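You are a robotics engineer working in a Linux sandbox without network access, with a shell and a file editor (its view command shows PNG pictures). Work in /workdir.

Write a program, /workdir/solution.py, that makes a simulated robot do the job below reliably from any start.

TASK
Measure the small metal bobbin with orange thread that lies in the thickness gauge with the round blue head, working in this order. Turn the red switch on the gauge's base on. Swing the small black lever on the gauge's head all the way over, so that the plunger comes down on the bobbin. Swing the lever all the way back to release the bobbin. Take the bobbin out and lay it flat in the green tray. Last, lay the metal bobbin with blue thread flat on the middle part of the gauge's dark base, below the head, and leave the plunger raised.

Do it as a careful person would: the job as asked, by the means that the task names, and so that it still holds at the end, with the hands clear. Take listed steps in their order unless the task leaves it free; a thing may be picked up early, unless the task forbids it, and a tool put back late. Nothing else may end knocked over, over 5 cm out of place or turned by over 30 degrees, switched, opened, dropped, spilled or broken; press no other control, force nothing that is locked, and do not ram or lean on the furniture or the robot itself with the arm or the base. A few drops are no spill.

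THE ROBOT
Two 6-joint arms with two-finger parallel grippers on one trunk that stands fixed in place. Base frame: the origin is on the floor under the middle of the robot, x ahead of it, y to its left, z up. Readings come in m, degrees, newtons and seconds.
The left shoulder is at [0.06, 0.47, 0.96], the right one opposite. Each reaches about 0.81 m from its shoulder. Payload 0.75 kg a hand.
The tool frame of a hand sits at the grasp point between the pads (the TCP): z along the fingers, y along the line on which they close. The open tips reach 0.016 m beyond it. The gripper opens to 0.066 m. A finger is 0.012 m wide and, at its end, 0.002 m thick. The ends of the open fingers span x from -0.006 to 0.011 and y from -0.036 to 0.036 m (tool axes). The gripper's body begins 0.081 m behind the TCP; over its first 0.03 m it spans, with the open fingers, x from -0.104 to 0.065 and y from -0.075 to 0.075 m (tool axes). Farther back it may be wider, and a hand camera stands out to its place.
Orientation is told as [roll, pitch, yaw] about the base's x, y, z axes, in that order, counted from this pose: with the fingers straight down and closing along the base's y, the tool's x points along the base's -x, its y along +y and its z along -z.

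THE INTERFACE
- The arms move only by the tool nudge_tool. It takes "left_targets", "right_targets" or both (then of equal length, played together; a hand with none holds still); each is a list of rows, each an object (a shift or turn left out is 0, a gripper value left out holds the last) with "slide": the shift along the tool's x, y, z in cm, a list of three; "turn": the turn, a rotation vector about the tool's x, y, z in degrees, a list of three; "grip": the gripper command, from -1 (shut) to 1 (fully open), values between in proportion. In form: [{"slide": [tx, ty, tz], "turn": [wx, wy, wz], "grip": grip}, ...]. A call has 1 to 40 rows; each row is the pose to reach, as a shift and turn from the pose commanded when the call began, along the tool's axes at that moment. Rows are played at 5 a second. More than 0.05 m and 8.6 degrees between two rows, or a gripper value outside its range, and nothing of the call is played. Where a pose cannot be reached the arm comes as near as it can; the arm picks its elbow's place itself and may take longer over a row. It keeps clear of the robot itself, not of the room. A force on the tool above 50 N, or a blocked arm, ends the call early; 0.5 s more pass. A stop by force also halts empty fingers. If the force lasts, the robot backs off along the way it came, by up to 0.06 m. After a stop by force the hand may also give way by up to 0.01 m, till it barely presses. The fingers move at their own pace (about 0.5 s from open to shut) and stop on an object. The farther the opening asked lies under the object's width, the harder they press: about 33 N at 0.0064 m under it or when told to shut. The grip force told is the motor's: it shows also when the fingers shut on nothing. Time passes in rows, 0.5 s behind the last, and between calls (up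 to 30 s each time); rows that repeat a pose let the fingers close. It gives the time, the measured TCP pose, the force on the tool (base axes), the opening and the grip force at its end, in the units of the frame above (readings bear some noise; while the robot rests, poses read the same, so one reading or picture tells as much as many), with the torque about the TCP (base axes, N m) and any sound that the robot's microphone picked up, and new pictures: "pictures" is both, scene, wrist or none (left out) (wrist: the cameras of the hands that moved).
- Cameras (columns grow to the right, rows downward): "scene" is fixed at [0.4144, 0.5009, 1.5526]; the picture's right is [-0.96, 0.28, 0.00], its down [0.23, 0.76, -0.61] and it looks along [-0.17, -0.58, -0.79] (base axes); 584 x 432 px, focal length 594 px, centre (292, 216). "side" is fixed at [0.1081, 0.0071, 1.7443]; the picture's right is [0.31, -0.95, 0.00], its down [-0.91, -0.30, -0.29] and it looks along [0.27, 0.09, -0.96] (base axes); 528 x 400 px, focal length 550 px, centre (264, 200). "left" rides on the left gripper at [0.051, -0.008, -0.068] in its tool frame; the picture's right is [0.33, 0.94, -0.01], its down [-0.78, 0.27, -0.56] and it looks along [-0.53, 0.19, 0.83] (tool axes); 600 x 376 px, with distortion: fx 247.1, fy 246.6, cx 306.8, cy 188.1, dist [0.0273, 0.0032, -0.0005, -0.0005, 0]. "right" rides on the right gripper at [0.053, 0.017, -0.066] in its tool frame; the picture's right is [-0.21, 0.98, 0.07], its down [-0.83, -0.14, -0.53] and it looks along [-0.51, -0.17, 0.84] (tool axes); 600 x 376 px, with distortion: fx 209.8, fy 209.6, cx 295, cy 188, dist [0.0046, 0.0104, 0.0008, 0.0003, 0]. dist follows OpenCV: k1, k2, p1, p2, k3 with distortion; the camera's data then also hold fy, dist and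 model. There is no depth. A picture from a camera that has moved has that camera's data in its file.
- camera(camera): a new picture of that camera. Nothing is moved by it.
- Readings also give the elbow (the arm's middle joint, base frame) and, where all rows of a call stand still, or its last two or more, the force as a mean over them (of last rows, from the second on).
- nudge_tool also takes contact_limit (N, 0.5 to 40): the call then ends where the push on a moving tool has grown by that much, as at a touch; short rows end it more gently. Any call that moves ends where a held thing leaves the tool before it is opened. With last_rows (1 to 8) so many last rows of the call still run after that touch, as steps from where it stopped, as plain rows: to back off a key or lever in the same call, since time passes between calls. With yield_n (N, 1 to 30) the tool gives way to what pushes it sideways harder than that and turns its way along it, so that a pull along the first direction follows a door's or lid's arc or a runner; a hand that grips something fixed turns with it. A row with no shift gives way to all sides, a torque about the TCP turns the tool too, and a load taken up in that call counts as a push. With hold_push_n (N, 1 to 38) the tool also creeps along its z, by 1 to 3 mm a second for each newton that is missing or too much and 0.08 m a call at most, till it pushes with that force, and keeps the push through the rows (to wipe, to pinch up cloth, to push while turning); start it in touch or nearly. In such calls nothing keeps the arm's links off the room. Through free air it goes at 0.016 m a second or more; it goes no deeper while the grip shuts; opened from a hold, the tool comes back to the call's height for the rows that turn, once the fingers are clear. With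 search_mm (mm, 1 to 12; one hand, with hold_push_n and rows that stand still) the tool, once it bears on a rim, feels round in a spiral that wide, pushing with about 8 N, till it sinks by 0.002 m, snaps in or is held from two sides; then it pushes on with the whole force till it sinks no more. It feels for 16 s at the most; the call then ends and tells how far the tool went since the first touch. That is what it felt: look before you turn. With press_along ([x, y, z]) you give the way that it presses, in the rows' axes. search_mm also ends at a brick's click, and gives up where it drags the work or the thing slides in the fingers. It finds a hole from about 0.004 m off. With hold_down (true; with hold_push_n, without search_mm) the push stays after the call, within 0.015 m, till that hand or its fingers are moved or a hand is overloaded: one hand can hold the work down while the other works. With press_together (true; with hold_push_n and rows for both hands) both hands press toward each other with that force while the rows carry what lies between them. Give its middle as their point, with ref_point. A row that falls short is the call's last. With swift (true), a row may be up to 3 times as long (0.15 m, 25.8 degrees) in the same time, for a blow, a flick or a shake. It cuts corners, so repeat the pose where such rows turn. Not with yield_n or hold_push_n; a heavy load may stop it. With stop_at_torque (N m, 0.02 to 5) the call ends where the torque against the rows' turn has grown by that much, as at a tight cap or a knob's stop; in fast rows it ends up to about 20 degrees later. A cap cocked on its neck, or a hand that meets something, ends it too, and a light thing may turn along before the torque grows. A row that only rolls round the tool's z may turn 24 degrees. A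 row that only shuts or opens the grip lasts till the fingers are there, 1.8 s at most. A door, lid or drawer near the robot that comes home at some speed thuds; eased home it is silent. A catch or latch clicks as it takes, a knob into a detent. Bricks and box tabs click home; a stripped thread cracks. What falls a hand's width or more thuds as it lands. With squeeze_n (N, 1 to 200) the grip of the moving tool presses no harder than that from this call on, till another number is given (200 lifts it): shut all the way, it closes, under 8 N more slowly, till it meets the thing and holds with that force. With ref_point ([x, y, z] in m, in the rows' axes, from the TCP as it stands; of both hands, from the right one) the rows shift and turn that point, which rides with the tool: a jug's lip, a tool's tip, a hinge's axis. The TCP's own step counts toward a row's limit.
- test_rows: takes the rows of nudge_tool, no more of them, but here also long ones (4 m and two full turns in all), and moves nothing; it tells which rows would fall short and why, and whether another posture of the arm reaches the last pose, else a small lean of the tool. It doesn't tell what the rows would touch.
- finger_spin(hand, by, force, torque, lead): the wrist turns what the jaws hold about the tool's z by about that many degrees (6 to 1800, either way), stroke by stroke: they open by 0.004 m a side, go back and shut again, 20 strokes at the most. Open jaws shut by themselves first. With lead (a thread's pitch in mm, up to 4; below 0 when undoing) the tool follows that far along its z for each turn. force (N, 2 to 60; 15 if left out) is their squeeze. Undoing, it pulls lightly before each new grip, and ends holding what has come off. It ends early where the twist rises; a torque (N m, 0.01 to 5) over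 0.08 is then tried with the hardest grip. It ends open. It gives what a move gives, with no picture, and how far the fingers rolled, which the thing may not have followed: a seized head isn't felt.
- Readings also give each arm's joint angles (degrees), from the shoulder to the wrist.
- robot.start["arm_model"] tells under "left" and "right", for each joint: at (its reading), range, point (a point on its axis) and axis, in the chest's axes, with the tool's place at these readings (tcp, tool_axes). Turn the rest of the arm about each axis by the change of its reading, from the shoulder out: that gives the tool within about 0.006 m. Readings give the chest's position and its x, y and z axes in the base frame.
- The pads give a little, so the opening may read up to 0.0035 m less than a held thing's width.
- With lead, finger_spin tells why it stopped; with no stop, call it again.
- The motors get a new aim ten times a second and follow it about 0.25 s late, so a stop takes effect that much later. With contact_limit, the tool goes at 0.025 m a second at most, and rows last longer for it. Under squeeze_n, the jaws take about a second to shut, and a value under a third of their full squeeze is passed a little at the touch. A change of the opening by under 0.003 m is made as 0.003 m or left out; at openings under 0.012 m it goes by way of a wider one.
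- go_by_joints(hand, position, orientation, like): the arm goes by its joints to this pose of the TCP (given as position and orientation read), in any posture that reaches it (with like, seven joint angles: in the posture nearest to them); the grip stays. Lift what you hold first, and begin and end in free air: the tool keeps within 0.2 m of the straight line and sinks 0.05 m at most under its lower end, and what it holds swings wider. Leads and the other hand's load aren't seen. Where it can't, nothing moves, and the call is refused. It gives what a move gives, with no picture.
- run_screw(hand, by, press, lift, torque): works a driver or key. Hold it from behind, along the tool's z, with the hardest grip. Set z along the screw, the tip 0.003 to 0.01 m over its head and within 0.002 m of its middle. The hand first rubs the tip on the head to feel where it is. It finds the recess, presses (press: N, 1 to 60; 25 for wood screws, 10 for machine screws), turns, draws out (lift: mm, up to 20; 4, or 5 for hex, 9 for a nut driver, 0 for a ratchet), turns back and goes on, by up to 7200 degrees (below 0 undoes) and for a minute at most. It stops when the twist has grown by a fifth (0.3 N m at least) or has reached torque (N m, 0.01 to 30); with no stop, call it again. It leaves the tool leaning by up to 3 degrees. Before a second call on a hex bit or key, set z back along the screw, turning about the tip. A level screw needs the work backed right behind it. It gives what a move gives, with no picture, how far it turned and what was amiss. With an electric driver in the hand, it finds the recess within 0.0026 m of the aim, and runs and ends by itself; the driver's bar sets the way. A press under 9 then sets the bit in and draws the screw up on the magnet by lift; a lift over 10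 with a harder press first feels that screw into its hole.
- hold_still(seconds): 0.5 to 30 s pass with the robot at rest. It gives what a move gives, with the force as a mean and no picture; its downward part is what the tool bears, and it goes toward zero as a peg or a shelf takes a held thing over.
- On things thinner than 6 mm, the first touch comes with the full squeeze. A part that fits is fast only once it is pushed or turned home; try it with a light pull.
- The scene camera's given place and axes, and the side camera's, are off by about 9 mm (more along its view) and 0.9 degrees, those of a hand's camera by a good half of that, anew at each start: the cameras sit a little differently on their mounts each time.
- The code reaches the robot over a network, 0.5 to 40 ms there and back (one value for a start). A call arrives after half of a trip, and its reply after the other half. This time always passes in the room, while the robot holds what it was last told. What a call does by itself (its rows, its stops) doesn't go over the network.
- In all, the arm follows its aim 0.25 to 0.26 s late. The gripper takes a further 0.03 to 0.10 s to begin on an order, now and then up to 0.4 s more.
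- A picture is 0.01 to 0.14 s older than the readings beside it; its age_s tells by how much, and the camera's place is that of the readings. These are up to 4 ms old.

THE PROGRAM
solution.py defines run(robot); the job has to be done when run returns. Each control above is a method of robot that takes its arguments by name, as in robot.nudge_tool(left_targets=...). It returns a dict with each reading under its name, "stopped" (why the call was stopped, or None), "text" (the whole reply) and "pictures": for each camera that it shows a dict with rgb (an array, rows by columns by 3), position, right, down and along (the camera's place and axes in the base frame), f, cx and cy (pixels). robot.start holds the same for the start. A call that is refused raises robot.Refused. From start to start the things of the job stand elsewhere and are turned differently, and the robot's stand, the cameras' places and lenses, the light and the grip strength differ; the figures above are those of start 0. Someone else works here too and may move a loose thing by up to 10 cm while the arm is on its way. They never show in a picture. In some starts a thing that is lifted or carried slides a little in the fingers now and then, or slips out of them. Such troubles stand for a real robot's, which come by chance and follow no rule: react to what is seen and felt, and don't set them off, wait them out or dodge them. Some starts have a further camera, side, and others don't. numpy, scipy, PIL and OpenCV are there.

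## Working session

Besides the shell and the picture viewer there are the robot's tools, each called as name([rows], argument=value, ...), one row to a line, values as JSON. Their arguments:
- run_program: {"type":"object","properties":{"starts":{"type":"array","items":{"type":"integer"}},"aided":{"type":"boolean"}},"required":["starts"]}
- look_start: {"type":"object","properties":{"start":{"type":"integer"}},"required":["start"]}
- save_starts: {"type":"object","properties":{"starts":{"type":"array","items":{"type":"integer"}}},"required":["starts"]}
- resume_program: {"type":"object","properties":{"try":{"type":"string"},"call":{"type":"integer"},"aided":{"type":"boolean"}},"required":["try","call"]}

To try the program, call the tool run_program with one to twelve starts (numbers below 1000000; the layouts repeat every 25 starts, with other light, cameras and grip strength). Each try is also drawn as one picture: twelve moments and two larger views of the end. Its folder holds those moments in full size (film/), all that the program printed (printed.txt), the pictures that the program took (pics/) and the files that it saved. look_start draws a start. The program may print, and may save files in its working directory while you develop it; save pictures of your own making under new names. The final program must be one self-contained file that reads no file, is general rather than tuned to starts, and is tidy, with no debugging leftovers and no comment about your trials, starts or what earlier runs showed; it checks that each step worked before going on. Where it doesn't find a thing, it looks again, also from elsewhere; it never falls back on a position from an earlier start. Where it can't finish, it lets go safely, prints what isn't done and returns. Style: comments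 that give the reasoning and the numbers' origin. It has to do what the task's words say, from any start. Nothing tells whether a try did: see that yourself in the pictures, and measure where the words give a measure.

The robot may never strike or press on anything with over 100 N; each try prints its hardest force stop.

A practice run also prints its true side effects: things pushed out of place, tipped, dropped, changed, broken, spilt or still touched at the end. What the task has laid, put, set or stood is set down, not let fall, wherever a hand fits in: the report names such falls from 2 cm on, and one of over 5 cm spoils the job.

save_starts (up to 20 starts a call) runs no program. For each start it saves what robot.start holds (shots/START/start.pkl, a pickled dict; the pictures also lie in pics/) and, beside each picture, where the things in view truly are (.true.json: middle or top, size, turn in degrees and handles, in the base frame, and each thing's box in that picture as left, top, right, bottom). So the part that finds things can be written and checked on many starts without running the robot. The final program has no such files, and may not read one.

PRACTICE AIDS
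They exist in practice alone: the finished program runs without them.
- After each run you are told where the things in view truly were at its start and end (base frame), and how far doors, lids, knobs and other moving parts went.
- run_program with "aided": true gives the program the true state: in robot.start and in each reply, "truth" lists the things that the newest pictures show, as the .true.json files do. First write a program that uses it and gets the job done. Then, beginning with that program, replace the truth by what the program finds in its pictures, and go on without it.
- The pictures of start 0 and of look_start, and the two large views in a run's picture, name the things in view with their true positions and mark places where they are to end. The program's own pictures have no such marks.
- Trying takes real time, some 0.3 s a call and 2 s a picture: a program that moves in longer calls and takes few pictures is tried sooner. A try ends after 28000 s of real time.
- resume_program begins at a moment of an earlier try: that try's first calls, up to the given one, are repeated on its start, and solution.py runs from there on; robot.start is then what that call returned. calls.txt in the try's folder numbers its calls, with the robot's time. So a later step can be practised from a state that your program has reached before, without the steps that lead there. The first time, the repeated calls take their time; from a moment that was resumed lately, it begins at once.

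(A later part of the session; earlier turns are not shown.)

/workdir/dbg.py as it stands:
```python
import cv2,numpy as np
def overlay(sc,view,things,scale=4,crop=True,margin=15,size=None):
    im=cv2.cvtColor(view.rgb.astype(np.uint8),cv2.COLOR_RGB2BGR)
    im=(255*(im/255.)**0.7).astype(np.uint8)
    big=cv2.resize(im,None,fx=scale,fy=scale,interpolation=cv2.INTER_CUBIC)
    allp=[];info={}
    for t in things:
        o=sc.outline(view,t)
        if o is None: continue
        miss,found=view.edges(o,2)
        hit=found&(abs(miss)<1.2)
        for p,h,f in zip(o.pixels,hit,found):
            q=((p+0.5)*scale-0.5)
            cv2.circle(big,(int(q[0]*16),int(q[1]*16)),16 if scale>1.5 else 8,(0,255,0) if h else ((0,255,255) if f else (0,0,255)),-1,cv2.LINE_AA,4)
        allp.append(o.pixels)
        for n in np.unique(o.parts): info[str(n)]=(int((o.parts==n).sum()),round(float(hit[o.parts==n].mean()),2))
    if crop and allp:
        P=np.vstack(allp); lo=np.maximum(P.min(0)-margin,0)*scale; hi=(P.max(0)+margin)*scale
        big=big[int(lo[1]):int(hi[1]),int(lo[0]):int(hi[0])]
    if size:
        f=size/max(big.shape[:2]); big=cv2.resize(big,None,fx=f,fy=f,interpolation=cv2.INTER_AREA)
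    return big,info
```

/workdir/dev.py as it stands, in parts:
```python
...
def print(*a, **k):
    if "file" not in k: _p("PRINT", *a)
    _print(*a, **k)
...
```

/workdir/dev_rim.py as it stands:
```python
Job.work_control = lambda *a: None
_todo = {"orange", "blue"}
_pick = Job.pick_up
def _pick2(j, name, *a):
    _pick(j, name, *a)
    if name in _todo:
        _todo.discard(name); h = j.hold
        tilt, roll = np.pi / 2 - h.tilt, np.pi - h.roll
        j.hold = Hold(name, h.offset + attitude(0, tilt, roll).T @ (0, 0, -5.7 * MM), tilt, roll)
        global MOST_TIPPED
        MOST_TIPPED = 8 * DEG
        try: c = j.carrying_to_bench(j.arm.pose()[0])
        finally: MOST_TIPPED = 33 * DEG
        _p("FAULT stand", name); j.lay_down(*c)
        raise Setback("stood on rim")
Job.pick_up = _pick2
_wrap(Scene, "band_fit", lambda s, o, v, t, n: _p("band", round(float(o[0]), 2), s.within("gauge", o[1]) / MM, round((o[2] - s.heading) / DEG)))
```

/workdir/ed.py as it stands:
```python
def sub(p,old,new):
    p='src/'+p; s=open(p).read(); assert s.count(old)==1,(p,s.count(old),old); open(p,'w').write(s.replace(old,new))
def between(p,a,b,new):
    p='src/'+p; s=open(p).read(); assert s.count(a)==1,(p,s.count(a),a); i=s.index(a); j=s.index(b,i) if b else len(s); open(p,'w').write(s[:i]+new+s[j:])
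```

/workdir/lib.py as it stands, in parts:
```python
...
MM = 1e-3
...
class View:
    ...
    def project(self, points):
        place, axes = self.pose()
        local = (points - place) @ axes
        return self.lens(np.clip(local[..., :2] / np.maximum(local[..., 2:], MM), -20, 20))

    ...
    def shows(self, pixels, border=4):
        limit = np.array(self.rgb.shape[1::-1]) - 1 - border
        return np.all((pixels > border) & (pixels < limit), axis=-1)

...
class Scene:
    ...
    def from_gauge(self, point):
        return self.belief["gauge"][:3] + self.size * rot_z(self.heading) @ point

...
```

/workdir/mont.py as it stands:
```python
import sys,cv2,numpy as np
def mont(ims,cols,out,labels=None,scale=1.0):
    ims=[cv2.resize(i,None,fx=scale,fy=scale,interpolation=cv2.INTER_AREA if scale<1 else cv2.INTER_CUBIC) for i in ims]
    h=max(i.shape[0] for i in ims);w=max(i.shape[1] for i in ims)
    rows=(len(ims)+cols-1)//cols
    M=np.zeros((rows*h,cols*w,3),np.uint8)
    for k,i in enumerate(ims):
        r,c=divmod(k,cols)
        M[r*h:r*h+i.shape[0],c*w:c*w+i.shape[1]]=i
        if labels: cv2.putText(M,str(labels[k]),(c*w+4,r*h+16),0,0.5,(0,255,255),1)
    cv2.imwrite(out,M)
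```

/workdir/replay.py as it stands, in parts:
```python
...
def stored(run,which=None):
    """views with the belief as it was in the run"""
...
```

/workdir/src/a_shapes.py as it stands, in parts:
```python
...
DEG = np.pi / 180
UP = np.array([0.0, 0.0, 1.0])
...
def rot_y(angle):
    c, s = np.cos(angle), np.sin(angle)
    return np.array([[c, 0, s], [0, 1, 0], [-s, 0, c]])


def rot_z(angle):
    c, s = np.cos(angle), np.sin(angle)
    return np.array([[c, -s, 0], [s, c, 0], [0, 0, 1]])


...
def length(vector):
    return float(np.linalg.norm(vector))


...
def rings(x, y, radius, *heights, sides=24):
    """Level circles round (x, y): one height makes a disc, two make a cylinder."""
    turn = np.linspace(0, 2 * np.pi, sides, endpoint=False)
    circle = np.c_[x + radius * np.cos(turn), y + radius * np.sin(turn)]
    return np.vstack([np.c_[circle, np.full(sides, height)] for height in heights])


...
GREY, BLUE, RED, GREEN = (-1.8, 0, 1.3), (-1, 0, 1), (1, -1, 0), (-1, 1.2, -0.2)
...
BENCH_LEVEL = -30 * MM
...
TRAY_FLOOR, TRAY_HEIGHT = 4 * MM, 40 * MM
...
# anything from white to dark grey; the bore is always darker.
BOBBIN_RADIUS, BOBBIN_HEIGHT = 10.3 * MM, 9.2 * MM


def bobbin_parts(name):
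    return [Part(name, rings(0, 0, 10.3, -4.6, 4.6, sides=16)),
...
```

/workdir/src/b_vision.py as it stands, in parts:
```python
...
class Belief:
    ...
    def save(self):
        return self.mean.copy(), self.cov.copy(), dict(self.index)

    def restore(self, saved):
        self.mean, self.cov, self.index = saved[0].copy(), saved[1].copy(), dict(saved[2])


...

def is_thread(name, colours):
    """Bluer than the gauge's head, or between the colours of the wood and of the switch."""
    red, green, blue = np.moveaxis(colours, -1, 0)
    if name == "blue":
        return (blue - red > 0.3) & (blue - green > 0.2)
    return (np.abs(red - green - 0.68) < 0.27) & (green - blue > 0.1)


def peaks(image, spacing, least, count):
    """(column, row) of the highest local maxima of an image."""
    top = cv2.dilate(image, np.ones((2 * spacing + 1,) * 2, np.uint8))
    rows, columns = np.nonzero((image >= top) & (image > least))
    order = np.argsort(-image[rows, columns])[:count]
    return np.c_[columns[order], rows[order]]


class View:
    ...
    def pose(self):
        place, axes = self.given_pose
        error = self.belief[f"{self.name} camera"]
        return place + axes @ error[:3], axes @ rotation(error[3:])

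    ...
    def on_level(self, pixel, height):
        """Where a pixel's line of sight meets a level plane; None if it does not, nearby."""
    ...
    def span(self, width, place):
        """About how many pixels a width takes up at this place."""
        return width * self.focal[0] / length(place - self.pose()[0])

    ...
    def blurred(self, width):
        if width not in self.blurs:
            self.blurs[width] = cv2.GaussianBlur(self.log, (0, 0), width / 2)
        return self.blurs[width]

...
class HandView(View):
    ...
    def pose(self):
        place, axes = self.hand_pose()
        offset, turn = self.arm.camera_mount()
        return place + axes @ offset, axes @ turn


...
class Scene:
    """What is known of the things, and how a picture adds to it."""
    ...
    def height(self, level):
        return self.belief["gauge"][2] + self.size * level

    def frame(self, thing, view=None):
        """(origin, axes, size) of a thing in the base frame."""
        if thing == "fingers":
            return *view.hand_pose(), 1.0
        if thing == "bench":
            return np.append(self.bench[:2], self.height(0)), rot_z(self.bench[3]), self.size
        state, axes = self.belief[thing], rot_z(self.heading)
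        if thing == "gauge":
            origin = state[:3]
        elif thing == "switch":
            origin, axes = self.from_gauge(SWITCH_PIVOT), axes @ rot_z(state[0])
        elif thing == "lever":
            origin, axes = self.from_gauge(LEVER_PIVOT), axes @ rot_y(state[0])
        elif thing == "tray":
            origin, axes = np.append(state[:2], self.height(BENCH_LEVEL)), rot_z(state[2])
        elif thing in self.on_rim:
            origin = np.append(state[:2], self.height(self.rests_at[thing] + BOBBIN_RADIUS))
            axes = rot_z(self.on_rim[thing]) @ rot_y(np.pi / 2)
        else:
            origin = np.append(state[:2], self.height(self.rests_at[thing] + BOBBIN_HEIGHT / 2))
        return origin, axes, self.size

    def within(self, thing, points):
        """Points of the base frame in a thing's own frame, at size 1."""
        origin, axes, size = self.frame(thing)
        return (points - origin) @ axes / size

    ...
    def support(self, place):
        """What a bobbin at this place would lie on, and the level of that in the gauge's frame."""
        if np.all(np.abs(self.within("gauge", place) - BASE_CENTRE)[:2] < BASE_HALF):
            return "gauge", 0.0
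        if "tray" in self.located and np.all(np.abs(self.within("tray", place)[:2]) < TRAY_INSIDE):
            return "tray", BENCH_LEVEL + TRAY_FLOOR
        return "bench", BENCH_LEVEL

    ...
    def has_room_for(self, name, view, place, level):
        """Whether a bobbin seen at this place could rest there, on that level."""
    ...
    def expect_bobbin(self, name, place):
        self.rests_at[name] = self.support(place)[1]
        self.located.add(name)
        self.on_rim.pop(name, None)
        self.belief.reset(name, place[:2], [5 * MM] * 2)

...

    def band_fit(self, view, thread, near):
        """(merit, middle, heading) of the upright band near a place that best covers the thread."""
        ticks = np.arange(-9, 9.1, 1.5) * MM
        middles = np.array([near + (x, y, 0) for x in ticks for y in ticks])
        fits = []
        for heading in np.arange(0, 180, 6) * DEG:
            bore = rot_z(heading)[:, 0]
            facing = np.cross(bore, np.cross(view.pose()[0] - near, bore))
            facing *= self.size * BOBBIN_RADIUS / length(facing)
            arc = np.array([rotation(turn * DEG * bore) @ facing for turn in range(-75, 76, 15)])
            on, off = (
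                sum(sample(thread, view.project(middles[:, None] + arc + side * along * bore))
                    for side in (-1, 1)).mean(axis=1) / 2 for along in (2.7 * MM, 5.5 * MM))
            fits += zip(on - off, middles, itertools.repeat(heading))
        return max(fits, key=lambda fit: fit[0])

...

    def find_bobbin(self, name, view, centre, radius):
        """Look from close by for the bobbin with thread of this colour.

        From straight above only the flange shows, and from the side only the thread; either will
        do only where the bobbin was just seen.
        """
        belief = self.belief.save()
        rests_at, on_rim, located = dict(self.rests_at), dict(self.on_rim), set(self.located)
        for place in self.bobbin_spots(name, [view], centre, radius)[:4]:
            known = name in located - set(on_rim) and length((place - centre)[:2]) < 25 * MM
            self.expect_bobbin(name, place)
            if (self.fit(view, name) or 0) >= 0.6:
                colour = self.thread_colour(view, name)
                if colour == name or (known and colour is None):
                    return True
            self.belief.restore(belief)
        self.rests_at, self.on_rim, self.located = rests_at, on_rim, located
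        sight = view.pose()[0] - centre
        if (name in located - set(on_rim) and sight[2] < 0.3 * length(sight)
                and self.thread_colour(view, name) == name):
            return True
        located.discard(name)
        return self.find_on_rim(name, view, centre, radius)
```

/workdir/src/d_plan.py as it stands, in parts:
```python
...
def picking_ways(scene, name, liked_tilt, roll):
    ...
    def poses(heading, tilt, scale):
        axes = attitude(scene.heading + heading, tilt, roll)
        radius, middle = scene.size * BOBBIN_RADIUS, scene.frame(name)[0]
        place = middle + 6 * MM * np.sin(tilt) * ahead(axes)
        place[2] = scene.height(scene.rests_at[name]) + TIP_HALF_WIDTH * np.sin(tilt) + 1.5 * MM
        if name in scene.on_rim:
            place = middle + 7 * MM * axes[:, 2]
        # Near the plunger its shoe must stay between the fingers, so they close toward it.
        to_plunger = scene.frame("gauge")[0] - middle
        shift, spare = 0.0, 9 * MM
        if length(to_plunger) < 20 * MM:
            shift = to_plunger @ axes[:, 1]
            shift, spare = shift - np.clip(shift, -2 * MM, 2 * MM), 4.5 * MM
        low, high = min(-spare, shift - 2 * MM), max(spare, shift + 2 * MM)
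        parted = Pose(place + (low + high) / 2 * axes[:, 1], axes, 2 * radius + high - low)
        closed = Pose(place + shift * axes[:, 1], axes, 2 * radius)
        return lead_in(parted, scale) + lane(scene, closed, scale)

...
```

```bash
cd /workdir && awk -F'[][]' '$2>=117 && $2<=136' runs/018_start304/dev.txt | cut -c1-170; python3 - <<'E'
import pickle
st,log,S=pickle.load(open('runs/018_start304/log.pkl','rb'))
last=None
for i,(n,kw,rep) in enumerate(log):
    if isinstance(rep,dict) and rep.get('truth') and i>110:
        print(i+1,n,[(t['name'][-6:],t.get('middle') or t.get('top')) for t in rep['truth'] if t['name']=='bobbin' or 'anvil' in t['name']], rep.get('left_position'), rep.get('left_orientation'))
E
```

```text
[117] look ['g0.94', 't0.73'] tip [ -23.8 -237.7   51.3] corr [0.3 1.8 1.5] k 0.9324
[117] bobbin orange 0.025 (array([  17.4, -261. ,  -21.4]), None)
[117] PLAN left picking_ways 2.7 [-120.    40.    57.3] q [ 31.  21. 124.  57.  52.  51.]
[119]   swing right 1 err [ 0.7 -0.1  0.6 -0.2 -0.1  0.8]
[121]   swing left 1 err [ 0.1 -0.1 -0.1 -0.3 -0.2  0.2]
[122] look ['g1.00', 't0.00'] tip [-101.9  120.8   41.9] corr [ 0.1 -0.5  0.7] k 0.9322
[122] bobbin blue 0.025 (array([-127.8,   76.4,  -25.4]), 'blue')
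[123]   follow err [ 1.1 -0.2  1.6] 0.3 F [-8.7  7.3  7.2]
[124] look ['g0.56', 'g0.86', 't0.00'] tip [-128.9  105.2    3. ] corr [-11.2  13.5  -0. ] k 0.9322
[124] bobbin blue 0.025 (array([-138.6,   89.5,  -25.4]), None)
[125]   follow err [0.7 0.  0.7] 0.5 F [-7.8  5.8  4.9]
[126]   follow err [1.2 0.3 0.6] 0.6 F [-7.   7.4  7.8]
[127]   follow err [ 0.8 -0.1  1. ] 0.5 F [-6.7  7.6  7.9]
[128]   follow err [ 1.6 -0.8  1.3] 0.4 F [-6.9  5.3  6.6]
[129]   follow err [1.  1.  0.6] 0.1 F [ 0.1 -0.7  4.9]
[130]   follow err [1.1 0.5 0.7] 0.2 F [2.8 0.4 5.1]
[131]   follow err [1.3 0.1 0.5] 0.3 F [ 4.9 -2.1  3.2]
[132]   follow err [ 1.4  0.3 -0.7] 0.5 F [-2.3  4.   2.3]
[133]   follow err [ 0.9  0.4 -0.1] 0.2 F [-6.9  4.5  3.2]
[134]   grip 0 18.4 12.6
[135] FAULT stand blue
112 nudge_tool [('bobbin', None), ('bobbin', None), (' anvil', [0.365, 0.069, 0.771])] [0.2019, 0.4692, 1.1571] [0.0, -5.3, -0.2]
113 nudge_tool [('bobbin', None), ('bobbin', None), (' anvil', [0.365, 0.069, 0.771])] [0.2019, 0.4692, 1.1571] [0.0, -5.3, -0.2]
114 nudge_tool [('bobbin', None), ('bobbin', None), (' anvil', [0.365, 0.069, 0.771])] [0.2019, 0.4692, 1.1571] [0.0, -5.3, -0.2]
115 nudge_tool [('bobbin', None), ('bobbin', None), (' anvil', [0.365, 0.069, 0.771])] [0.2019, 0.4692, 1.1571] [0.0, -5.3, -0.2]
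116 nudge_tool [('bobbin', None), ('bobbin', None), (' anvil', [0.365, 0.069, 0.771])] [0.2019, 0.4692, 1.1571] [0.0, -5.3, -0.2]
117 camera [('bobbin', None), ('bobbin', None), (' anvil', [0.365, 0.069, 0.771])] None None
118 nudge_tool [('bobbin', None), ('bobbin', None), (' anvil', [0.365, 0.069, 0.771])] [0.2019, 0.4692, 1.1571] [0.0, -5.3, -0.2]
119 nudge_tool [('bobbin', None), ('bobbin', None), (' anvil', [0.365, 0.069, 0.771])] [0.2019, 0.4692, 1.1572] [0.0, -5.3, -0.2]
120 nudge_tool [('bobbin', None), ('bobbin', None), (' anvil', [0.365, 0.069, 0.771])] [0.3009, 0.2114, 0.8924] [-13.4, 38.0, 39.3]
121 nudge_tool [('bobbin', None), ('bobbin', None), (' anvil', [0.365, 0.069, 0.771])] [0.2773, 0.1846, 0.8227] [2.8, 40.5, 63.3]
122 camera [('bobbin', None), ('bobbin', None), (' anvil', [0.365, 0.069, 0.771])] None None
123 nudge_tool [('bobbin', None), ('bobbin', None), (' anvil', [0.365, 0.069, 0.771])] [0.2622, 0.1575, 0.7868] [2.8, 40.6, 63.5]
124 camera [('bobbin', None), ('bobbin', None), (' anvil', [0.365, 0.069, 0.771])] None None
125 nudge_tool [('bobbin', None), ('bobbin', None), (' anvil', [0.365, 0.069, 0.771])] [0.262, 0.1576, 0.7866] [2.6, 40.5, 63.1]
126 nudge_tool [('bobbin', None), ('bobbin', None), (' anvil', [0.365, 0.069, 0.771])] [0.256, 0.1467, 0.7711] [2.4, 40.6, 63.0]
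127 nudge_tool [('bobbin', None), ('bobbin', None), (' anvil', [0.365, 0.069, 0.771])] [0.2516, 0.1396, 0.7623] [2.5, 40.6, 63.0]
128 nudge_tool [('bobbin', None), ('bobbin', None), (' anvil', [0.365, 0.069, 0.771])] [0.2524, 0.139, 0.7626] [2.6, 40.7, 63.4]
129 nudge_tool [('bobbin', None), ('bobbin', None), (' anvil', [0.365, 0.069, 0.771])] [0.2519, 0.1408, 0.7618] [3.3, 40.8, 63.7]
130 nudge_tool [('bobbin', None), ('bobbin', None), (' anvil', [0.365, 0.069, 0.771])] [0.252, 0.1403, 0.7619] [2.9, 40.9, 63.4]
131 nudge_tool [('bobbin', None), ('bobbin', None), (' anvil', [0.365, 0.069, 0.771])] [0.2522, 0.1399, 0.7617] [2.9, 40.9, 63.7]
132 nudge_tool [('bobbin', None), ('bobbin', None), (' anvil', [0.365, 0.069, 0.771])] [0.2522, 0.14, 0.7606] [2.7, 40.4, 63.6]
133 nudge_tool [('bobbin', None), ('bobbin', None), (' anvil', [0.365, 0.069, 0.771])] [0.2518, 0.1401, 0.7612] [3.1, 40.6, 63.7]
134 nudge_tool [('bobbin', None), ('bobbin', None), (' anvil', [0.365, 0.069, 0.771])] [0.251, 0.1404, 0.7618] [3.3, 40.8, 63.7]
135 nudge_tool [('bobbin', None), ('bobbin', None), (' anvil', [0.365, 0.069, 0.771])] [0.2542, 0.1482, 0.8157] [3.5, 40.6, 63.7]
136 nudge_tool [('bobbin', None), ('bobbin', None), (' anvil', [0.365, 0.069, 0.771])] [0.2831, 0.1563, 0.823] [-15.7, -42.3, -70.6]
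137 nudge_tool [('bobbin', None), ('bobbin', None), (' anvil', [0.365, 0.069, 0.771])] [0.2853, 0.159, 0.8228] [-3.8, -44.3, -85.9]
138 camera [('bobbin', None), ('bobbin', None), (' anvil', [0.365, 0.069, 0.771])] None None
139 nudge_tool [('bobbin', None), ('bobbin', None), (' anvil', [0.365, 0.069, 0.771])] [0.2864, 0.1521, 0.7939] [-2.8, -44.8, -86.5]
140 camera [('bobbin', None), ('bobbin', None), (' anvil', [0.365, 0.069, 0.771])] None None
141 nudge_tool [('bobbin', None), ('bobbin', None), (' anvil', [0.365, 0.069, 0.771])] [0.2866, 0.149, 0.7734] [-2.9, -44.8, -86.4]
142 nudge_tool [('bobbin', None), ('bobbin', None), (' anvil', [0.365, 0.069, 0.771])] [0.2866, 0.149, 0.7734] [-2.9, -44.8, -86.4]
143 nudge_tool [('bobbin', None), ('bobbin', None), (' anvil', [0.365, 0.069, 0.771])] [0.287, 0.149, 0.7739] [-2.7, -45.0, -86.7]
144 nudge_tool [('bobbin', None), ('bobbin', None), (' anvil', [0.365, 0.069, 0.771])] [0.2858, 0.1488, 0.7728] [-3.4, -45.0, -86.1]
145 nudge_tool [('bobbin', None), ('bobbin', None), (' anvil', [0.365, 0.069, 0.771])] [0.2861, 0.1493, 0.7717] [-3.0, -44.6, -86.3]
146 nudge_tool [('bobbin', None), ('bobbin', None), (' anvil', [0.365, 0.069, 0.771])] [0.2875, 0.1489, 0.7689] [-2.9, -45.0, -86.7]
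147 nudge_tool [('bobbin', None), ('bobbin', None), (' anvil', [0.365, 0.069, 0.771])] [0.2889, 0.148, 0.7697] [-2.6, -45.3, -86.4]
148 nudge_tool [('bobbin', None), ('bobbin', None), (' anvil', [0.365, 0.069, 0.771])] [0.2862, 0.2056, 0.8234] [-3.6, -44.7, -85.9]
149 nudge_tool [('bobbin', None), ('bobbin', None), (' anvil', [0.365, 0.069, 0.771])] [0.2852, 0.2058, 0.8231] [-3.8, -44.7, -85.8]
150 camera [('bobbin', None), ('bobbin', None), (' anvil', [0.365, 0.069, 0.771])] None None
151 nudge_tool [('bobbin', None), ('bobbin', None), (' anvil', [0.365, 0.069, 0.771])] [0.2463, 0.1454, 0.8931] [7.7, 13.7, -173.0]
152 nudge_tool [('bobbin', None), ('bobbin', None), (' anvil', [0.365, 0.069, 0.771])] [0.1847, 0.1483, 0.8833] [1.7, 34.7, -176.6]
153 camera [('bobbin', None), ('bobbin', None), (' anvil', [0.365, 0.069, 0.771])] None None
154 nudge_tool [('bobbin', None), ('bobbin', None), (' anvil', [0.365, 0.069, 0.771])] [0.2952, 0.382, 1.0669] [15.3, 6.3, -56.3]
155 nudge_tool [('bobbin', None), ('bobbin', None), (' anvil', [0.365, 0.069, 0.771])] [0.2009, 0.4701, 1.1546] [0.0, -4.9, 0.1]
156 camera [('bobbin', None), ('bobbin', None), (' anvil', [0.365, 0.069, 0.771])] None None
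157 camera [('bobbin', None), ('bobbin', None), (' anvil', [0.365, 0.069, 0.771])] None None
158 nudge_tool [('bobbin', None), ('bobbin', None), (' anvil', [0.365, 0.069, 0.771])] [0.3958, 0.197, 1.1202] [-28.4, 5.3, 16.5]
159 nudge_tool [('bobbin', None), ('bobbin', None), (' anvil', [0.365, 0.069, 0.771])] [0.311, -0.1509, 0.9347] [-18.9, 48.9, 50.6]
160 nudge_tool [('bobbin', None), ('bobbin', None), (' anvil', [0.365, 0.069, 0.771])] [0.2419, -0.2103, 0.8458] [5.5, 54.8, 79.6]
161 camera [('bobbin', None), ('bobbin', None), (' anvil', [0.365, 0.069, 0.771])] None None
162 nudge_tool [('bobbin', None), ('bobbin', None), (' anvil', [0.365, 0.069, 0.771])] [0.2444, -0.2324, 0.9197] [22.7, 64.5, 122.4]
163 go_by_joints [('bobbin', None), ('bobbin', None), (' anvil', [0.365, 0.069, 0.771])] [0.2558, -0.2048, 0.9152] [32.1, 59.8, 150.1]
164 nudge_tool [('bobbin', None), ('bobbin', None), (' anvil', [0.365, 0.069, 0.771])] [0.2179, 0.0254, 0.8922] [4.3, 43.7, -175.9]
165 camera [('bobbin', None), ('bobbin', None), (' anvil', [0.365, 0.069, 0.771])] None None
166 nudge_tool [('bobbin', None), ('bobbin', None), (' anvil', [0.365, 0.069, 0.771])] [0.3496, 0.1546, 0.8291] [-0.7, 33.5, 144.3]
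167 go_by_joints [('bobbin', None), ('bobbin', None), (' anvil', [0.365, 0.069, 0.771])] [0.3754, 0.1996, 0.8055] [7.6, 35.3, 142.5]
168 nudge_tool [('bobbin', None), ('bobbin', None), (' anvil', [0.365, 0.069, 0.771])] [0.4182, 0.2717, 0.8249] [6.4, 66.1, 126.6]
169 camera [('bobbin', None), ('bobbin', None), (' anvil', [0.365, 0.069, 0.771])] None None
170 nudge_tool [('bobbin', None), ('bobbin', None), (' anvil', [0.365, 0.069, 0.771])] [0.2976, 0.1936, 0.8375] [5.2, 55.6, 110.6]
171 camera [('bobbin', None), ('bobbin', None), (' anvil', [0.365, 0.069, 0.771])] None None
172 nudge_tool [('bobbin', None), ('bobbin', None), (' anvil', [0.365, 0.069, 0.771])] [0.3303, 0.282, 0.7995] [0.6, -21.9, -47.0]
173 go_by_joints [('bobbin', None), ('bobbin', None), (' anvil', [0.365, 0.069, 0.771])] [0.386, 0.254, 0.8355] [39.6, 4.6, -133.1]
174 nudge_tool [('bobbin', None), ('bobbin', None), (' anvil', [0.365, 0.069, 0.771])] [0.2897, 0.205, 0.8181] [1.5, 39.3, 100.2]
175 camera [('bobbin', None), ('bobbin', None), (' anvil', [0.365, 0.069, 0.771])] None None
176 nudge_tool [('bobbin', None), ('bobbin', None), (' anvil', [0.365, 0.069, 0.771])] [0.2915, 0.1735, 0.7821] [1.7, 39.2, 100.7]
177 camera [('bobbin', None), ('bobbin', None), (' anvil', [0.365, 0.069, 0.771])] None None
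178 nudge_tool [('bobbin', None), ('bobbin', None), (' anvil', [0.365, 0.069, 0.771])] [0.2948, 0.1747, 0.7828] [1.7, 39.2, 100.6]
179 nudge_tool [('bobbin', None), ('bobbin', None), (' anvil', [0.365, 0.069, 0.771])] [0.2951, 0.1602, 0.7676] [1.5, 39.4, 100.4]
180 nudge_tool [('bobbin', None), ('bobbin', None), (' anvil', [0.365, 0.069, 0.771])] [0.2965, 0.1538, 0.7582] [1.7, 39.3, 100.3]
181 nudge_tool [('bobbin', None), ('bobbin', None), (' anvil', [0.365, 0.069, 0.771])] [0.2951, 0.1543, 0.7569] [2.0, 39.0, 100.7]
182 nudge_tool [('bobbin', None), ('bobbin', None), (' anvil', [0.365, 0.069, 0.771])] [0.2964, 0.1529, 0.7577] [1.8, 39.1, 100.5]
183 nudge_tool [('bobbin', None), ('bobbin', None), (' anvil', [0.365, 0.069, 0.771])] [0.2973, 0.153, 0.7579] [1.6, 39.5, 100.3]
184 nudge_tool [('bobbin', None), ('bobbin', None), (' anvil', [0.365, 0.069, 0.771])] [0.2965, 0.1527, 0.7575] [2.0, 39.3, 101.1]
185 nudge_tool [('bobbin', None), ('bobbin', None), (' anvil', [0.365, 0.069, 0.771])] [0.2951, 0.154, 0.7571] [1.4, 39.4, 100.1]
186 nudge_tool [('bobbin', None), ('bobbin', None), (' anvil', [0.365, 0.069, 0.771])] [0.2962, 0.1544, 0.7567] [1.7, 39.1, 100.4]
187 nudge_tool [('bobbin', None), ('bobbin', None), (' anvil', [0.365, 0.069, 0.771])] [0.2962, 0.1544, 0.7567] [2.0, 39.0, 100.7]
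188 nudge_tool [('bobbin', None), ('bobbin', None), (' anvil', [0.365, 0.069, 0.771])] [0.2955, 0.1624, 0.8111] [2.0, 38.9, 101.0]
189 nudge_tool [('bobbin', None), ('bobbin', None), (' anvil', [0.365, 0.069, 0.771])] [0.3027, 0.0213, 0.8879] [56.0, -15.9, -133.2]
190 nudge_tool [('bobbin', None), ('bobbin', None), (' anvil', [0.365, 0.069, 0.771])] [0.3284, 0.059, 0.7994] [-6.0, -52.6, 5.7]
191 camera [('bobbin', None), ('bobbin', None), (' anvil', [0.365, 0.069, 0.771])] None None
192 nudge_tool [('bobbin', None), ('bobbin', None), (' anvil', [0.365, 0.069, 0.771])] [0.3349, 0.0589, 0.7933] [-5.9, -52.4, 5.7]
193 camera [('bobbin', None), ('bobbin', None), (' anvil', [0.365, 0.069, 0.771])] None None
194 nudge_tool [('bobbin', None), ('bobbin', None), (' anvil', [0.376, 0.068, 0.771])] [0.3561, 0.0569, 0.7908] [-5.7, -52.3, 5.2]
195 nudge_tool [('bobbin', None), ('bobbin', None), (' anvil', [0.376, 0.068, 0.771])] [0.3561, 0.0569, 0.7907] [-5.7, -52.3, 5.2]
196 nudge_tool [('bobbin', None), ('bobbin', None), (' anvil', [0.376, 0.068, 0.771])] [0.3586, 0.0604, 0.7897] [-6.1, -52.4, 6.2]
197 nudge_tool [('bobbin', None), ('bobbin', None), (' anvil', [0.376, 0.068, 0.771])] [0.3578, 0.0597, 0.7899] [-5.5, -52.5, 5.2]
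198 nudge_tool [('bobbin', None), ('bobbin', None), (' anvil', [0.376, 0.068, 0.771])] [0.358, 0.0594, 0.7883] [-6.3, -52.7, 6.0]
199 nudge_tool [('bobbin', None), ('bobbin', None), (' anvil', [0.376, 0.068, 0.771])] [0.3584, 0.0589, 0.7882] [-6.3, -52.8, 6.1]
200 nudge_tool [('bobbin', None), ('bobbin', None), (' anvil', [0.376, 0.068, 0.771])] [0.3278, 0.0599, 0.8056] [-5.6, -52.7, 5.3]
201 nudge_tool [('bobbin', None), ('bobbin', None), (' anvil', [0.376, 0.068, 0.771])] [0.3278, 0.0599, 0.8056] [-5.6, -52.7, 5.3]
202 camera [('bobbin', None), ('bobbin', None), (' anvil', [0.376, 0.068, 0.771])] None None
203 nudge_tool [('bobbin', None), ('bobbin', None), (' anvil', [0.376, 0.068, 0.771])] [0.3807, -0.0355, 1.0349] [-57.4, -48.4, 13.4]
204 go_by_joints [('bobbin', None), ('bobbin', None), (' anvil', [0.376, 0.068, 0.771])] [0.3993, 0.0103, 1.0916] [-57.2, -48.1, 4.3]
205 nudge_tool [('bobbin', None), ('bobbin', None), (' anvil', [0.376, 0.068, 0.771])] [0.2928, 0.3825, 1.1476] [-10.7, -18.3, -16.1]
206 nudge_tool [('bobbin', None), ('bobbin', None), (' anvil', [0.376, 0.068, 0.771])] [0.2019, 0.47, 1.1559] [0.0, -5.1, 0.2]
```

```bash
cd /workdir && export OMP_NUM_THREADS=1 && cat replay.py | head -50; cat > t_rim.py <<'E'
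from replay import *
ims=[];lab=[]
for run,P,i0 in (('018_start300',(0.347,0.022,0.746),44),('018_start303',(0.453,-0.084,0.755),60),('018_start307',(0.318,0.03,0.75),56),('018_start306',None,150)):
  n=0
  for i,j,v,rep in stored(run):
    if i<i0: continue
    sc=j.scene
    Q=sc.from_gauge(np.array([-100,0,-19.7])*MM) if P else sc.from_gauge(np.array([-100,150,-19.7])*MM)
    p=v.project(np.array([Q]))[0]
    if v.shows(p,30) and n<8:
        n+=1; x,y=p.round().astype(int); ims.append(cv2.resize(v.rgb[y-28:y+28,x-28:x+28].astype(np.uint8),None,fx=3,fy=3,interpolation=cv2.INTER_CUBIC)); lab.append(f"{run[-3:]} {i}")
mont(ims,8,'pics/m1.jpg',lab)
E
python3 t_rim.py
```

```text
import sys,glob,pickle
from lib import *
from dbg import overlay
from mont import mont
np.set_printoptions(precision=2,suppress=True,linewidth=200)
class R: pass
def replay(run):
    """yields (index, job, view, reply) after each hand look"""
    d=glob.glob(f'runs/{run}')[0]; L=pickle.load(open(d+'/log.pkl','rb'))
    r=R(); r.start=L[0]; j=Job(r); j.find_things()
    for i,(name,kw,rep) in enumerate(L[1]):
        if rep is None or isinstance(rep,str): continue
        for a in j.arms:
            if f'{a.name}_position' in rep: a.note(rep)
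        for a in j.arms:
            if a.name in rep.get('pictures',{}):
                r.camera=lambda camera:rep; j.arm=a; j.scene.doubt_gauge()
                yield i+1,j,j.look(),rep
def stored(run,which=None):
    """views with the belief as it was in the run"""
    d=glob.glob(f'runs/{run}')[0]; L=pickle.load(open(d+'/log.pkl','rb'))
    r=R(); r.start=L[0]; j=Job(r)
    for i,(sv,loc,rests,name,q,op) in L[2].items():
        if which is not None and i not in which: continue
        j.scene.belief.restore(sv); j.scene.located=set(loc); j.scene.lost=set(); j.scene.bench=j.scene.belief['gauge']; j.scene.rests_at=dict(rests); j.arm=a=j.arms[name=='right']; a.joints=q; a.opening=op
        rep=L[1][i-1][2]
        yield i,j,HandView(a,rep['pictures'][name]),rep
def before(run,i):
    """the picture of call i, with the belief of the last stored look before it"""
    d=glob.glob(f'runs/{run}')[0]; L=pickle.load(open(d+'/log.pkl','rb'))
    _,j,_,_=next(stored(run,[max(k for k in L[2] if k<i)])); rep=L[1][i-1][2]
    j.arm=a=[a for a in j.arms if a.name in rep['pictures']][0]; a.last_look=a.joints
    a.note([r for _,_,r in L[1][:i] if not isinstance(r,str) and f'{a.name}_position' in r][-1]); j.robot.camera=lambda camera:rep
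    return j,a.picture(),rep
def holding(run):
    L=pickle.load(open(f'runs/{run}/log.pkl','rb')); return [i for i,v in L[2].items() if v[5]<.0235]
```

View /workdir/pics/m1.jpg

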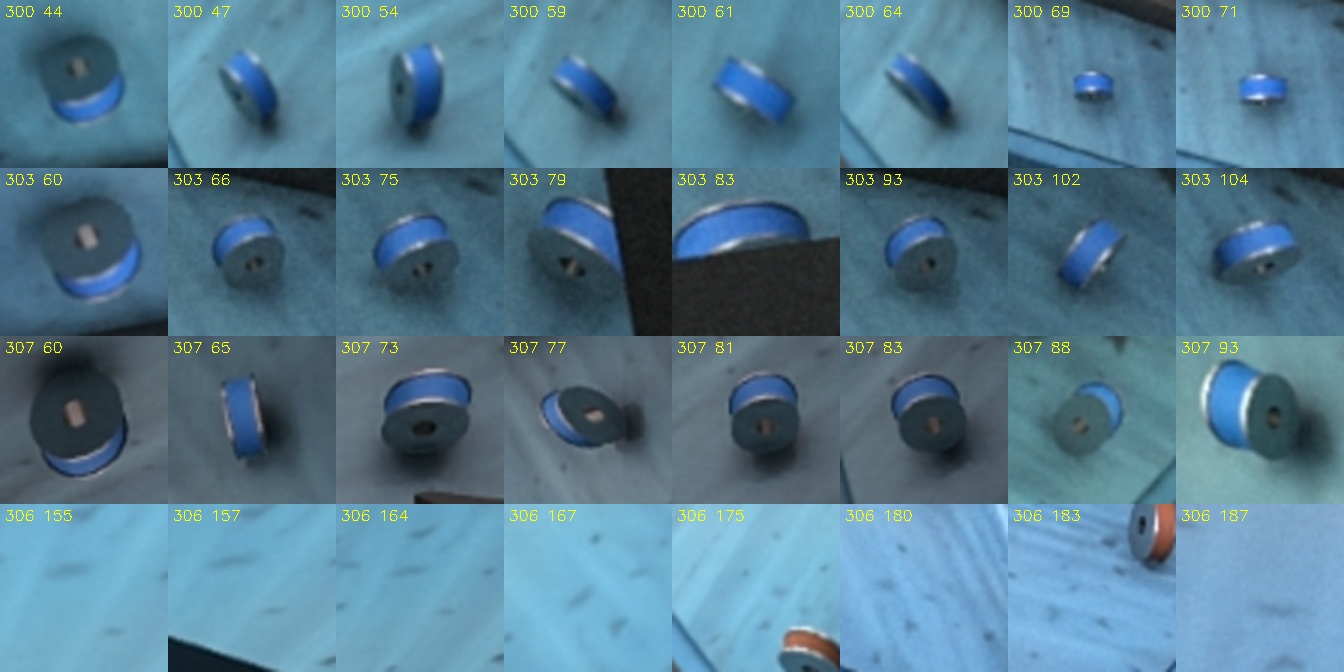

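```bash
cd /workdir && export OMP_NUM_THREADS=1 && python3 - <<'E'
from ed import *
between("b_vision.py","def is_thread(name, colours):","def peaks(","")
between("b_vision.py","    def band_fit(self","    def find_bobbin(",'''    def thread_match(self, view, tint, near, axes):
        """(correlation, middle) of the best match for the thread of a bobbin with these axes."""
        centre, half = view.project(near), int(view.span(18 * MM, near))
        facing = np.sign((view.pose()[0] - near) @ axes[:, 2])
        band = np.zeros((8 * half, 8 * half), np.float32)  # drawn four times as fine
        for points, value in (THREAD, 1), (rings(0, 0, 10.3, 3.8 * facing), 0):
            corners = view.project(near + self.size * MM * points @ axes.T) - centre + half
            cv2.fillConvexPoly(band, cv2.convexHull((4 * corners).astype(np.int32)), value)
        band = cv2.resize(cv2.GaussianBlur(band, (0, 0), 4), (2 * half, 2 * half))
        patch = cv2.getRectSubPix(tint, (4 * half, 4 * half), tuple(centre))
        _, best, _, at = cv2.minMaxLoc(cv2.matchTemplate(patch, band, cv2.TM_CCOEFF_NORMED))
        return best, view.on_level(centre + at - half, near[2])

    def find_on_rim(self, name, view, centre, radius):
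        """After a fall a bobbin may stand on its rim. Only its thread stands out then."""
        tint = view.blurred(1) @ np.float32(RED if name == "orange" else BLUE)
        excess = cv2.blur(tint, (3, 3)) - cv2.blur(tint, (41, 41))
        headings = np.arange(0, 180, 5) * DEG
        for pixel, level in itertools.product(peaks(excess, 12, 0.15, 40),
                                              (0.0, BENCH_LEVEL + TRAY_FLOOR, BENCH_LEVEL)):
            near = view.on_level(pixel, self.height(level + BOBBIN_RADIUS))
            if (near is None or length((near - centre)[:2]) > radius
                    or view.span(BOBBIN_RADIUS, near) < 8 or self.support(near)[1] != level
                    or not self.has_room_for(name, view, near, level)):
                continue
            merits, middles = zip(*(self.thread_match(view, tint, near, rot_z(heading) @ ON_RIM)
                                    for heading in headings))
            best = np.argmax(merits)
            if merits[best] > max(0.85, self.thread_match(view, tint, near, np.eye(3))[0] + 0.1):
                self.expect_bobbin(name, middles[best])
                self.on_rim[name] = headings[best]
                return True
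        return False

''')
sub("b_vision.py","rot_z(self.on_rim[thing]) @ rot_y(np.pi / 2)","rot_z(self.on_rim[thing]) @ ON_RIM")
sub("a_shapes.py","BOBBIN_RADIUS, BOBBIN_HEIGHT = 10.3 * MM, 9.2 * MM\n","BOBBIN_RADIUS, BOBBIN_HEIGHT = 10.3 * MM, 9.2 * MM\nTHREAD = rings(0, 0, 9.5, -3.8, 3.8)\nON_RIM = rot_y(np.pi / 2)\n")
sub("d_plan.py","            place = middle + 7 * MM * axes[:, 2]\n","            place = middle - 6 * MM * np.cos(tilt) * UP  # the same hold, once it is turned level\n")
E
sed -i 's/^_wrap(Scene, "band_fit".*$/_wrap(Scene, "find_on_rim", lambda s, o, n, *a: o and _p("on rim", round((s.on_rim[n] - s.heading) \/ DEG)))/' dev_rim.py
./build.sh dev.py dev_rim.py; grep -n "def peaks" -B4 src/b_vision.py
cat > t_x.py <<'E'
from replay import *
old=Scene.thread_match
M=[]
def bf(s,v,t,near,axes):
    r=old(s,v,t,near,axes); M.append((round(float(r[0]),2),r[1])); return r
Scene.thread_match=bf
def cands(j,v,name,P):
    M.clear(); sc=j.scene; sv=sc.belief.save(); loc=set(sc.located); ex=sc.expect_bobbin
    r=sc.find_on_rim(name,v,P,0.2); sc.belief.restore(sv); sc.located=loc; sc.on_rim={}
    out=[]
    for k in range(0,len(M),37):
        m=[x[0] for x in M[k:k+36]]; b=int(np.argmax(m))
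        if M[k+b][1] is not None: out.append((m[b],M[k+36][0],b*5,(sc.within('gauge',M[k+b][1])/MM).round(0).astype(int).tolist()[:2]))
    return r,sorted(out,reverse=True)[:2]
if sys.argv[1]=='P':
 for run,i0 in (('018_start300',44),('018_start303',60),('018_start307',56),('017_start301',40),('017_start315',40),('018_start306',170),('018_start301',96)):
  n=0
  for i,j,v,rep in stored(run):
    if i<i0 or n>7: continue
    n+=1; name='blue' if i0>90 else 'orange'; j.scene.located.discard(name)
    print(run[-3:],i,*cands(j,v,name,j.scene.from_gauge((-0.07,0,0))))
else:
 for run in sorted(glob.glob('runs/016*')):
  out=[]
  for i,j,v,rep in stored(run[5:]):
    for name in ('orange','blue'):
      r,c=cands(j,v,name,j.scene.frame(name if name in j.scene.located else 'gauge')[0])
      out+=[(x[0],x[1],i,name[0],r) for x in c[:1]]
  print(run[-3:],sorted(out,reverse=True)[:5])
E
python3 t_x.py P > /tmp/p.txt & python3 t_x.py N; wait; cat /tmp/p.txt
```

```text
unused [] long []
72-    red, green, blue = np.moveaxis(colours, -1, 0)
73-    return (np.abs(red - green - 0.2) < 0.17) & (red - blue > 0.3) & (red > np.log(115))
74-
75-
76:def peaks(image, spacing, least, count):
204 [(1.0, 0.5, 172, 'o', True), (0.94, 0.16, 55, 'o', True), (0.92, 0.33, 158, 'b', True), (0.88, 0.77, 55, 'b', True), (0.87, 0.94, 11, 'o', False)]
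209 [(1.0, 0.45, 18, 'o', True), (1.0, 0.25, 18, 'b', True), (0.92, -0.05, 58, 'b', True), (0.87, 0.93, 65, 'o', False), (0.87, 0.19, 146, 'o', True)]
211 [(0.9, 0.5, 213, 'o', True), (0.9, 0.5, 102, 'o', True), (0.89, 0.41, 189, 'o', True), (0.88, 0.5, 100, 'o', True), (0.88, 0.16, 161, 'b', True)]
213 [(0.91, 0.58, 51, 'b', True), (0.91, 0.19, 49, 'b', True), (0.9, 0.3, 187, 'o', True), (0.89, 0.44, 222, 'b', True), (0.89, 0.26, 215, 'o', True)]
217 [(1.0, 0.52, 172, 'o', True), (1.0, 0.51, 162, 'o', True), (1.0, 0.24, 172, 'b', True), (1.0, 0.24, 162, 'b', True), (0.95, 0.17, 59, 'o', True)]
218 [(0.91, 0.04, 163, 'o', True), (0.9, 0.75, 45, 'b', True), (0.88, 0.55, 77, 'o', True), (0.87, 0.56, 79, 'o', True), (0.86, 0.93, 10, 'o', False)]
221 [(0.92, 0.9, 149, 'b', False), (0.92, 0.3, 12, 'o', True), (0.89, 0.56, 156, 'b', True), (0.87, 0.21, 154, 'o', True), (0.87, 0.14, 170, 'o', True)]
222 [(1.0, 0.48, 17, 'o', True), (1.0, 0.33, 17, 'b', True), (0.95, 0.15, 165, 'o', True), (0.91, 0.03, 130, 'b', True), (0.86, 0.84, 57, 'o', False)]
223 [(1.0, 0.42, 42, 'o', True), (1.0, 0.34, 42, 'b', True), (0.87, 0.3, 189, 'b', True), (0.86, 0.9, 75, 'o', False), (0.86, 0.55, 109, 'o', True)]
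224 [(1.0, 0.28, 44, 'b', True), (0.88, 0.61, 15, 'b', True), (0.88, 0.5, 119, 'b', True), (0.87, 0.94, 9, 'o', False), (0.87, 0.23, 183, 'o', True)]
300 44 True [(0.92, 0.69, 20, [-101, -1]), (0.73, 0.59, 95, [-27, -39])]
300 47 True [(0.97, 0.44, 15, [-101, -1]), (0.78, 0.41, 140, [-28, -44])]
300 54 True [(0.89, 0.3, 50, [-44, -66])]
300 56 False []
300 59 True [(0.97, 0.4, 15, [-102, -1]), (0.76, 0.45, 140, [-29, -44])]
300 61 False [(0.97, 1.0, 20, [-102, -1])]
300 64 False [(0.46, 0.25, 130, [-51, -195]), (0.32, 0.39, 20, [-6, -167])]
300 69 False []
303 60 True [(0.86, 0.64, 145, [-99, 2]), (0.68, 0.55, 35, [-26, -39])]
303 66 True [(0.96, 0.54, 145, [-101, 2]), (0.66, 0.61, 10, [-30, -40])]
303 73 False [(0.67, 0.31, 40, [-27, -44]), (0.64, 0.45, 35, [-28, -45])]
303 75 True [(0.96, 0.48, 145, [-101, 2]), (0.63, 0.59, 0, [-30, -40])]
303 79 True [(0.85, 0.55, 145, [-101, 3]), (0.85, 0.55, 145, [-101, 3])]
303 83 True [(0.88, 0.67, 140, [-100, 1]), (0.68, 0.31, 30, [-30, -41])]
303 87 False []
303 91 False [(0.77, 0.26, 170, [71, -142]), (0.74, 0.46, 175, [5, -125])]
307 60 True [(0.89, 0.59, 90, [-98, 3]), (0.8, 0.48, 135, [-27, -43])]
307 65 True [(0.97, 0.31, 85, [-99, 1])]
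307 73 True [(0.91, 0.58, 75, [-8, -36]), (0.76, 0.37, 120, [-25, -39])]
307 77 False [(0.34, 0.22, 100, [-61, -201])]
307 81 True [(0.95, 0.7, 80, [-98, 2]), (0.69, 0.42, 140, [-26, -43])]
307 83 True [(0.94, 0.71, 80, [-98, 2]), (0.7, 0.39, 145, [-25, -44])]
307 88 False []
307 93 True [(0.96, 0.66, 85, [-98, 2]), (0.47, 0.27, 35, [15, -163])]
301 44 True [(0.96, 0.27, 80, [-25, -76]), (0.7, 0.35, 100, [-29, -40])]
301 53 True [(0.89, 0.57, 85, [-24, -75]), (0.74, 0.4, 140, [-26, -44])]
301 57 True [(0.94, 0.17, 90, [-26, -73])]
301 61 False []
301 65 True [(0.93, 0.35, 80, [-24, -76]), (0.75, 0.34, 115, [-28, -44])]
301 69 False []
301 73 True [(0.96, 0.33, 85, [-25, -75])]
301 78 True [(0.93, 0.37, 80, [-24, -76]), (0.67, 0.37, 75, [-28, -37])]
315 50 True [(0.88, 0.66, 170, [-16, -148])]
315 60 False []
315 62 False []
315 66 True [(0.87, 0.24, 155, [-19, -147])]
315 71 False []
315 74 False [(0.54, 0.37, 25, [65, -136]), (0.53, 0.43, 5, [8, -83])]
315 76 True [(0.91, 0.67, 170, [-22, -145])]
315 86 False []
306 175 False [(0.77, 0.67, 65, [-82, -76]), (0.6, 0.45, 30, [26, -159])]
306 180 False [(0.32, 0.39, 30, [-186, 141])]
306 183 False []
306 187 True [(0.96, 0.69, 50, [-100, 97])]
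306 191 True [(0.96, 0.57, 45, [-100, 96])]
306 196 False [(0.73, 0.43, 65, [-54, -65]), (0.67, 0.4, 15, [-176, -6])]
306 201 False []
306 206 False [(0.79, 0.64, 65, [-102, -101]), (0.74, 0.36, 60, [-179, -130])]
301 96 True [(0.87, 0.68, 0, [-46, 148])]
301 99 True [(0.96, 0.72, 175, [-50, 148])]
301 104 True [(0.98, 0.53, 175, [-49, 148])]
301 106 True [(0.97, 0.37, 0, [-49, 148])]
301 115 True [(1.0, 0.4, 155, [-89, -14])]Traceback (most recent call last):
  File "/workdir/t_x.py", line 21, in <module>
    print(run[-3:],i,*cands(j,v,name,j.scene.from_gauge((-0.07,0,0))))
                      ~~~~~^^^^^^^^^^^^^^^^^^^^^^^^^^^^^^^^^^^^^^^^^^
  File "/workdir/t_x.py", line 9, in cands
    r=sc.find_on_rim(name,v,P,0.2); sc.belief.restore(sv); sc.located=loc; sc.on_rim={}
  File "/workdir/lib.py", line 956, in find_on_rim
    self.expect_bobbin(name, middles[best])
    ~~~~~~~~~~~~~~~~~~^^^^^^^^^^^^^^^^^^^^^
  File "/workdir/lib.py", line 903, in expect_bobbin
    self.rests_at[name] = self.support(place)[1]
                          ~~~~~~~~~~~~^^^^^^^
  File "/workdir/lib.py", line 852, in support
    if np.all(np.abs(self.within("gauge", place) - BASE_CENTRE)[:2] < BASE_HALF):
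                     ~~~~~~~~~~~^^^^^^^^^^^^^^^^
  File "/workdir/lib.py", line 559, in within
    return (points - origin) @ axes / size
            ~~~~~~~^~~~~~~~
TypeError: unsupported operand type(s) for -: 'NoneType' and 'float'
```

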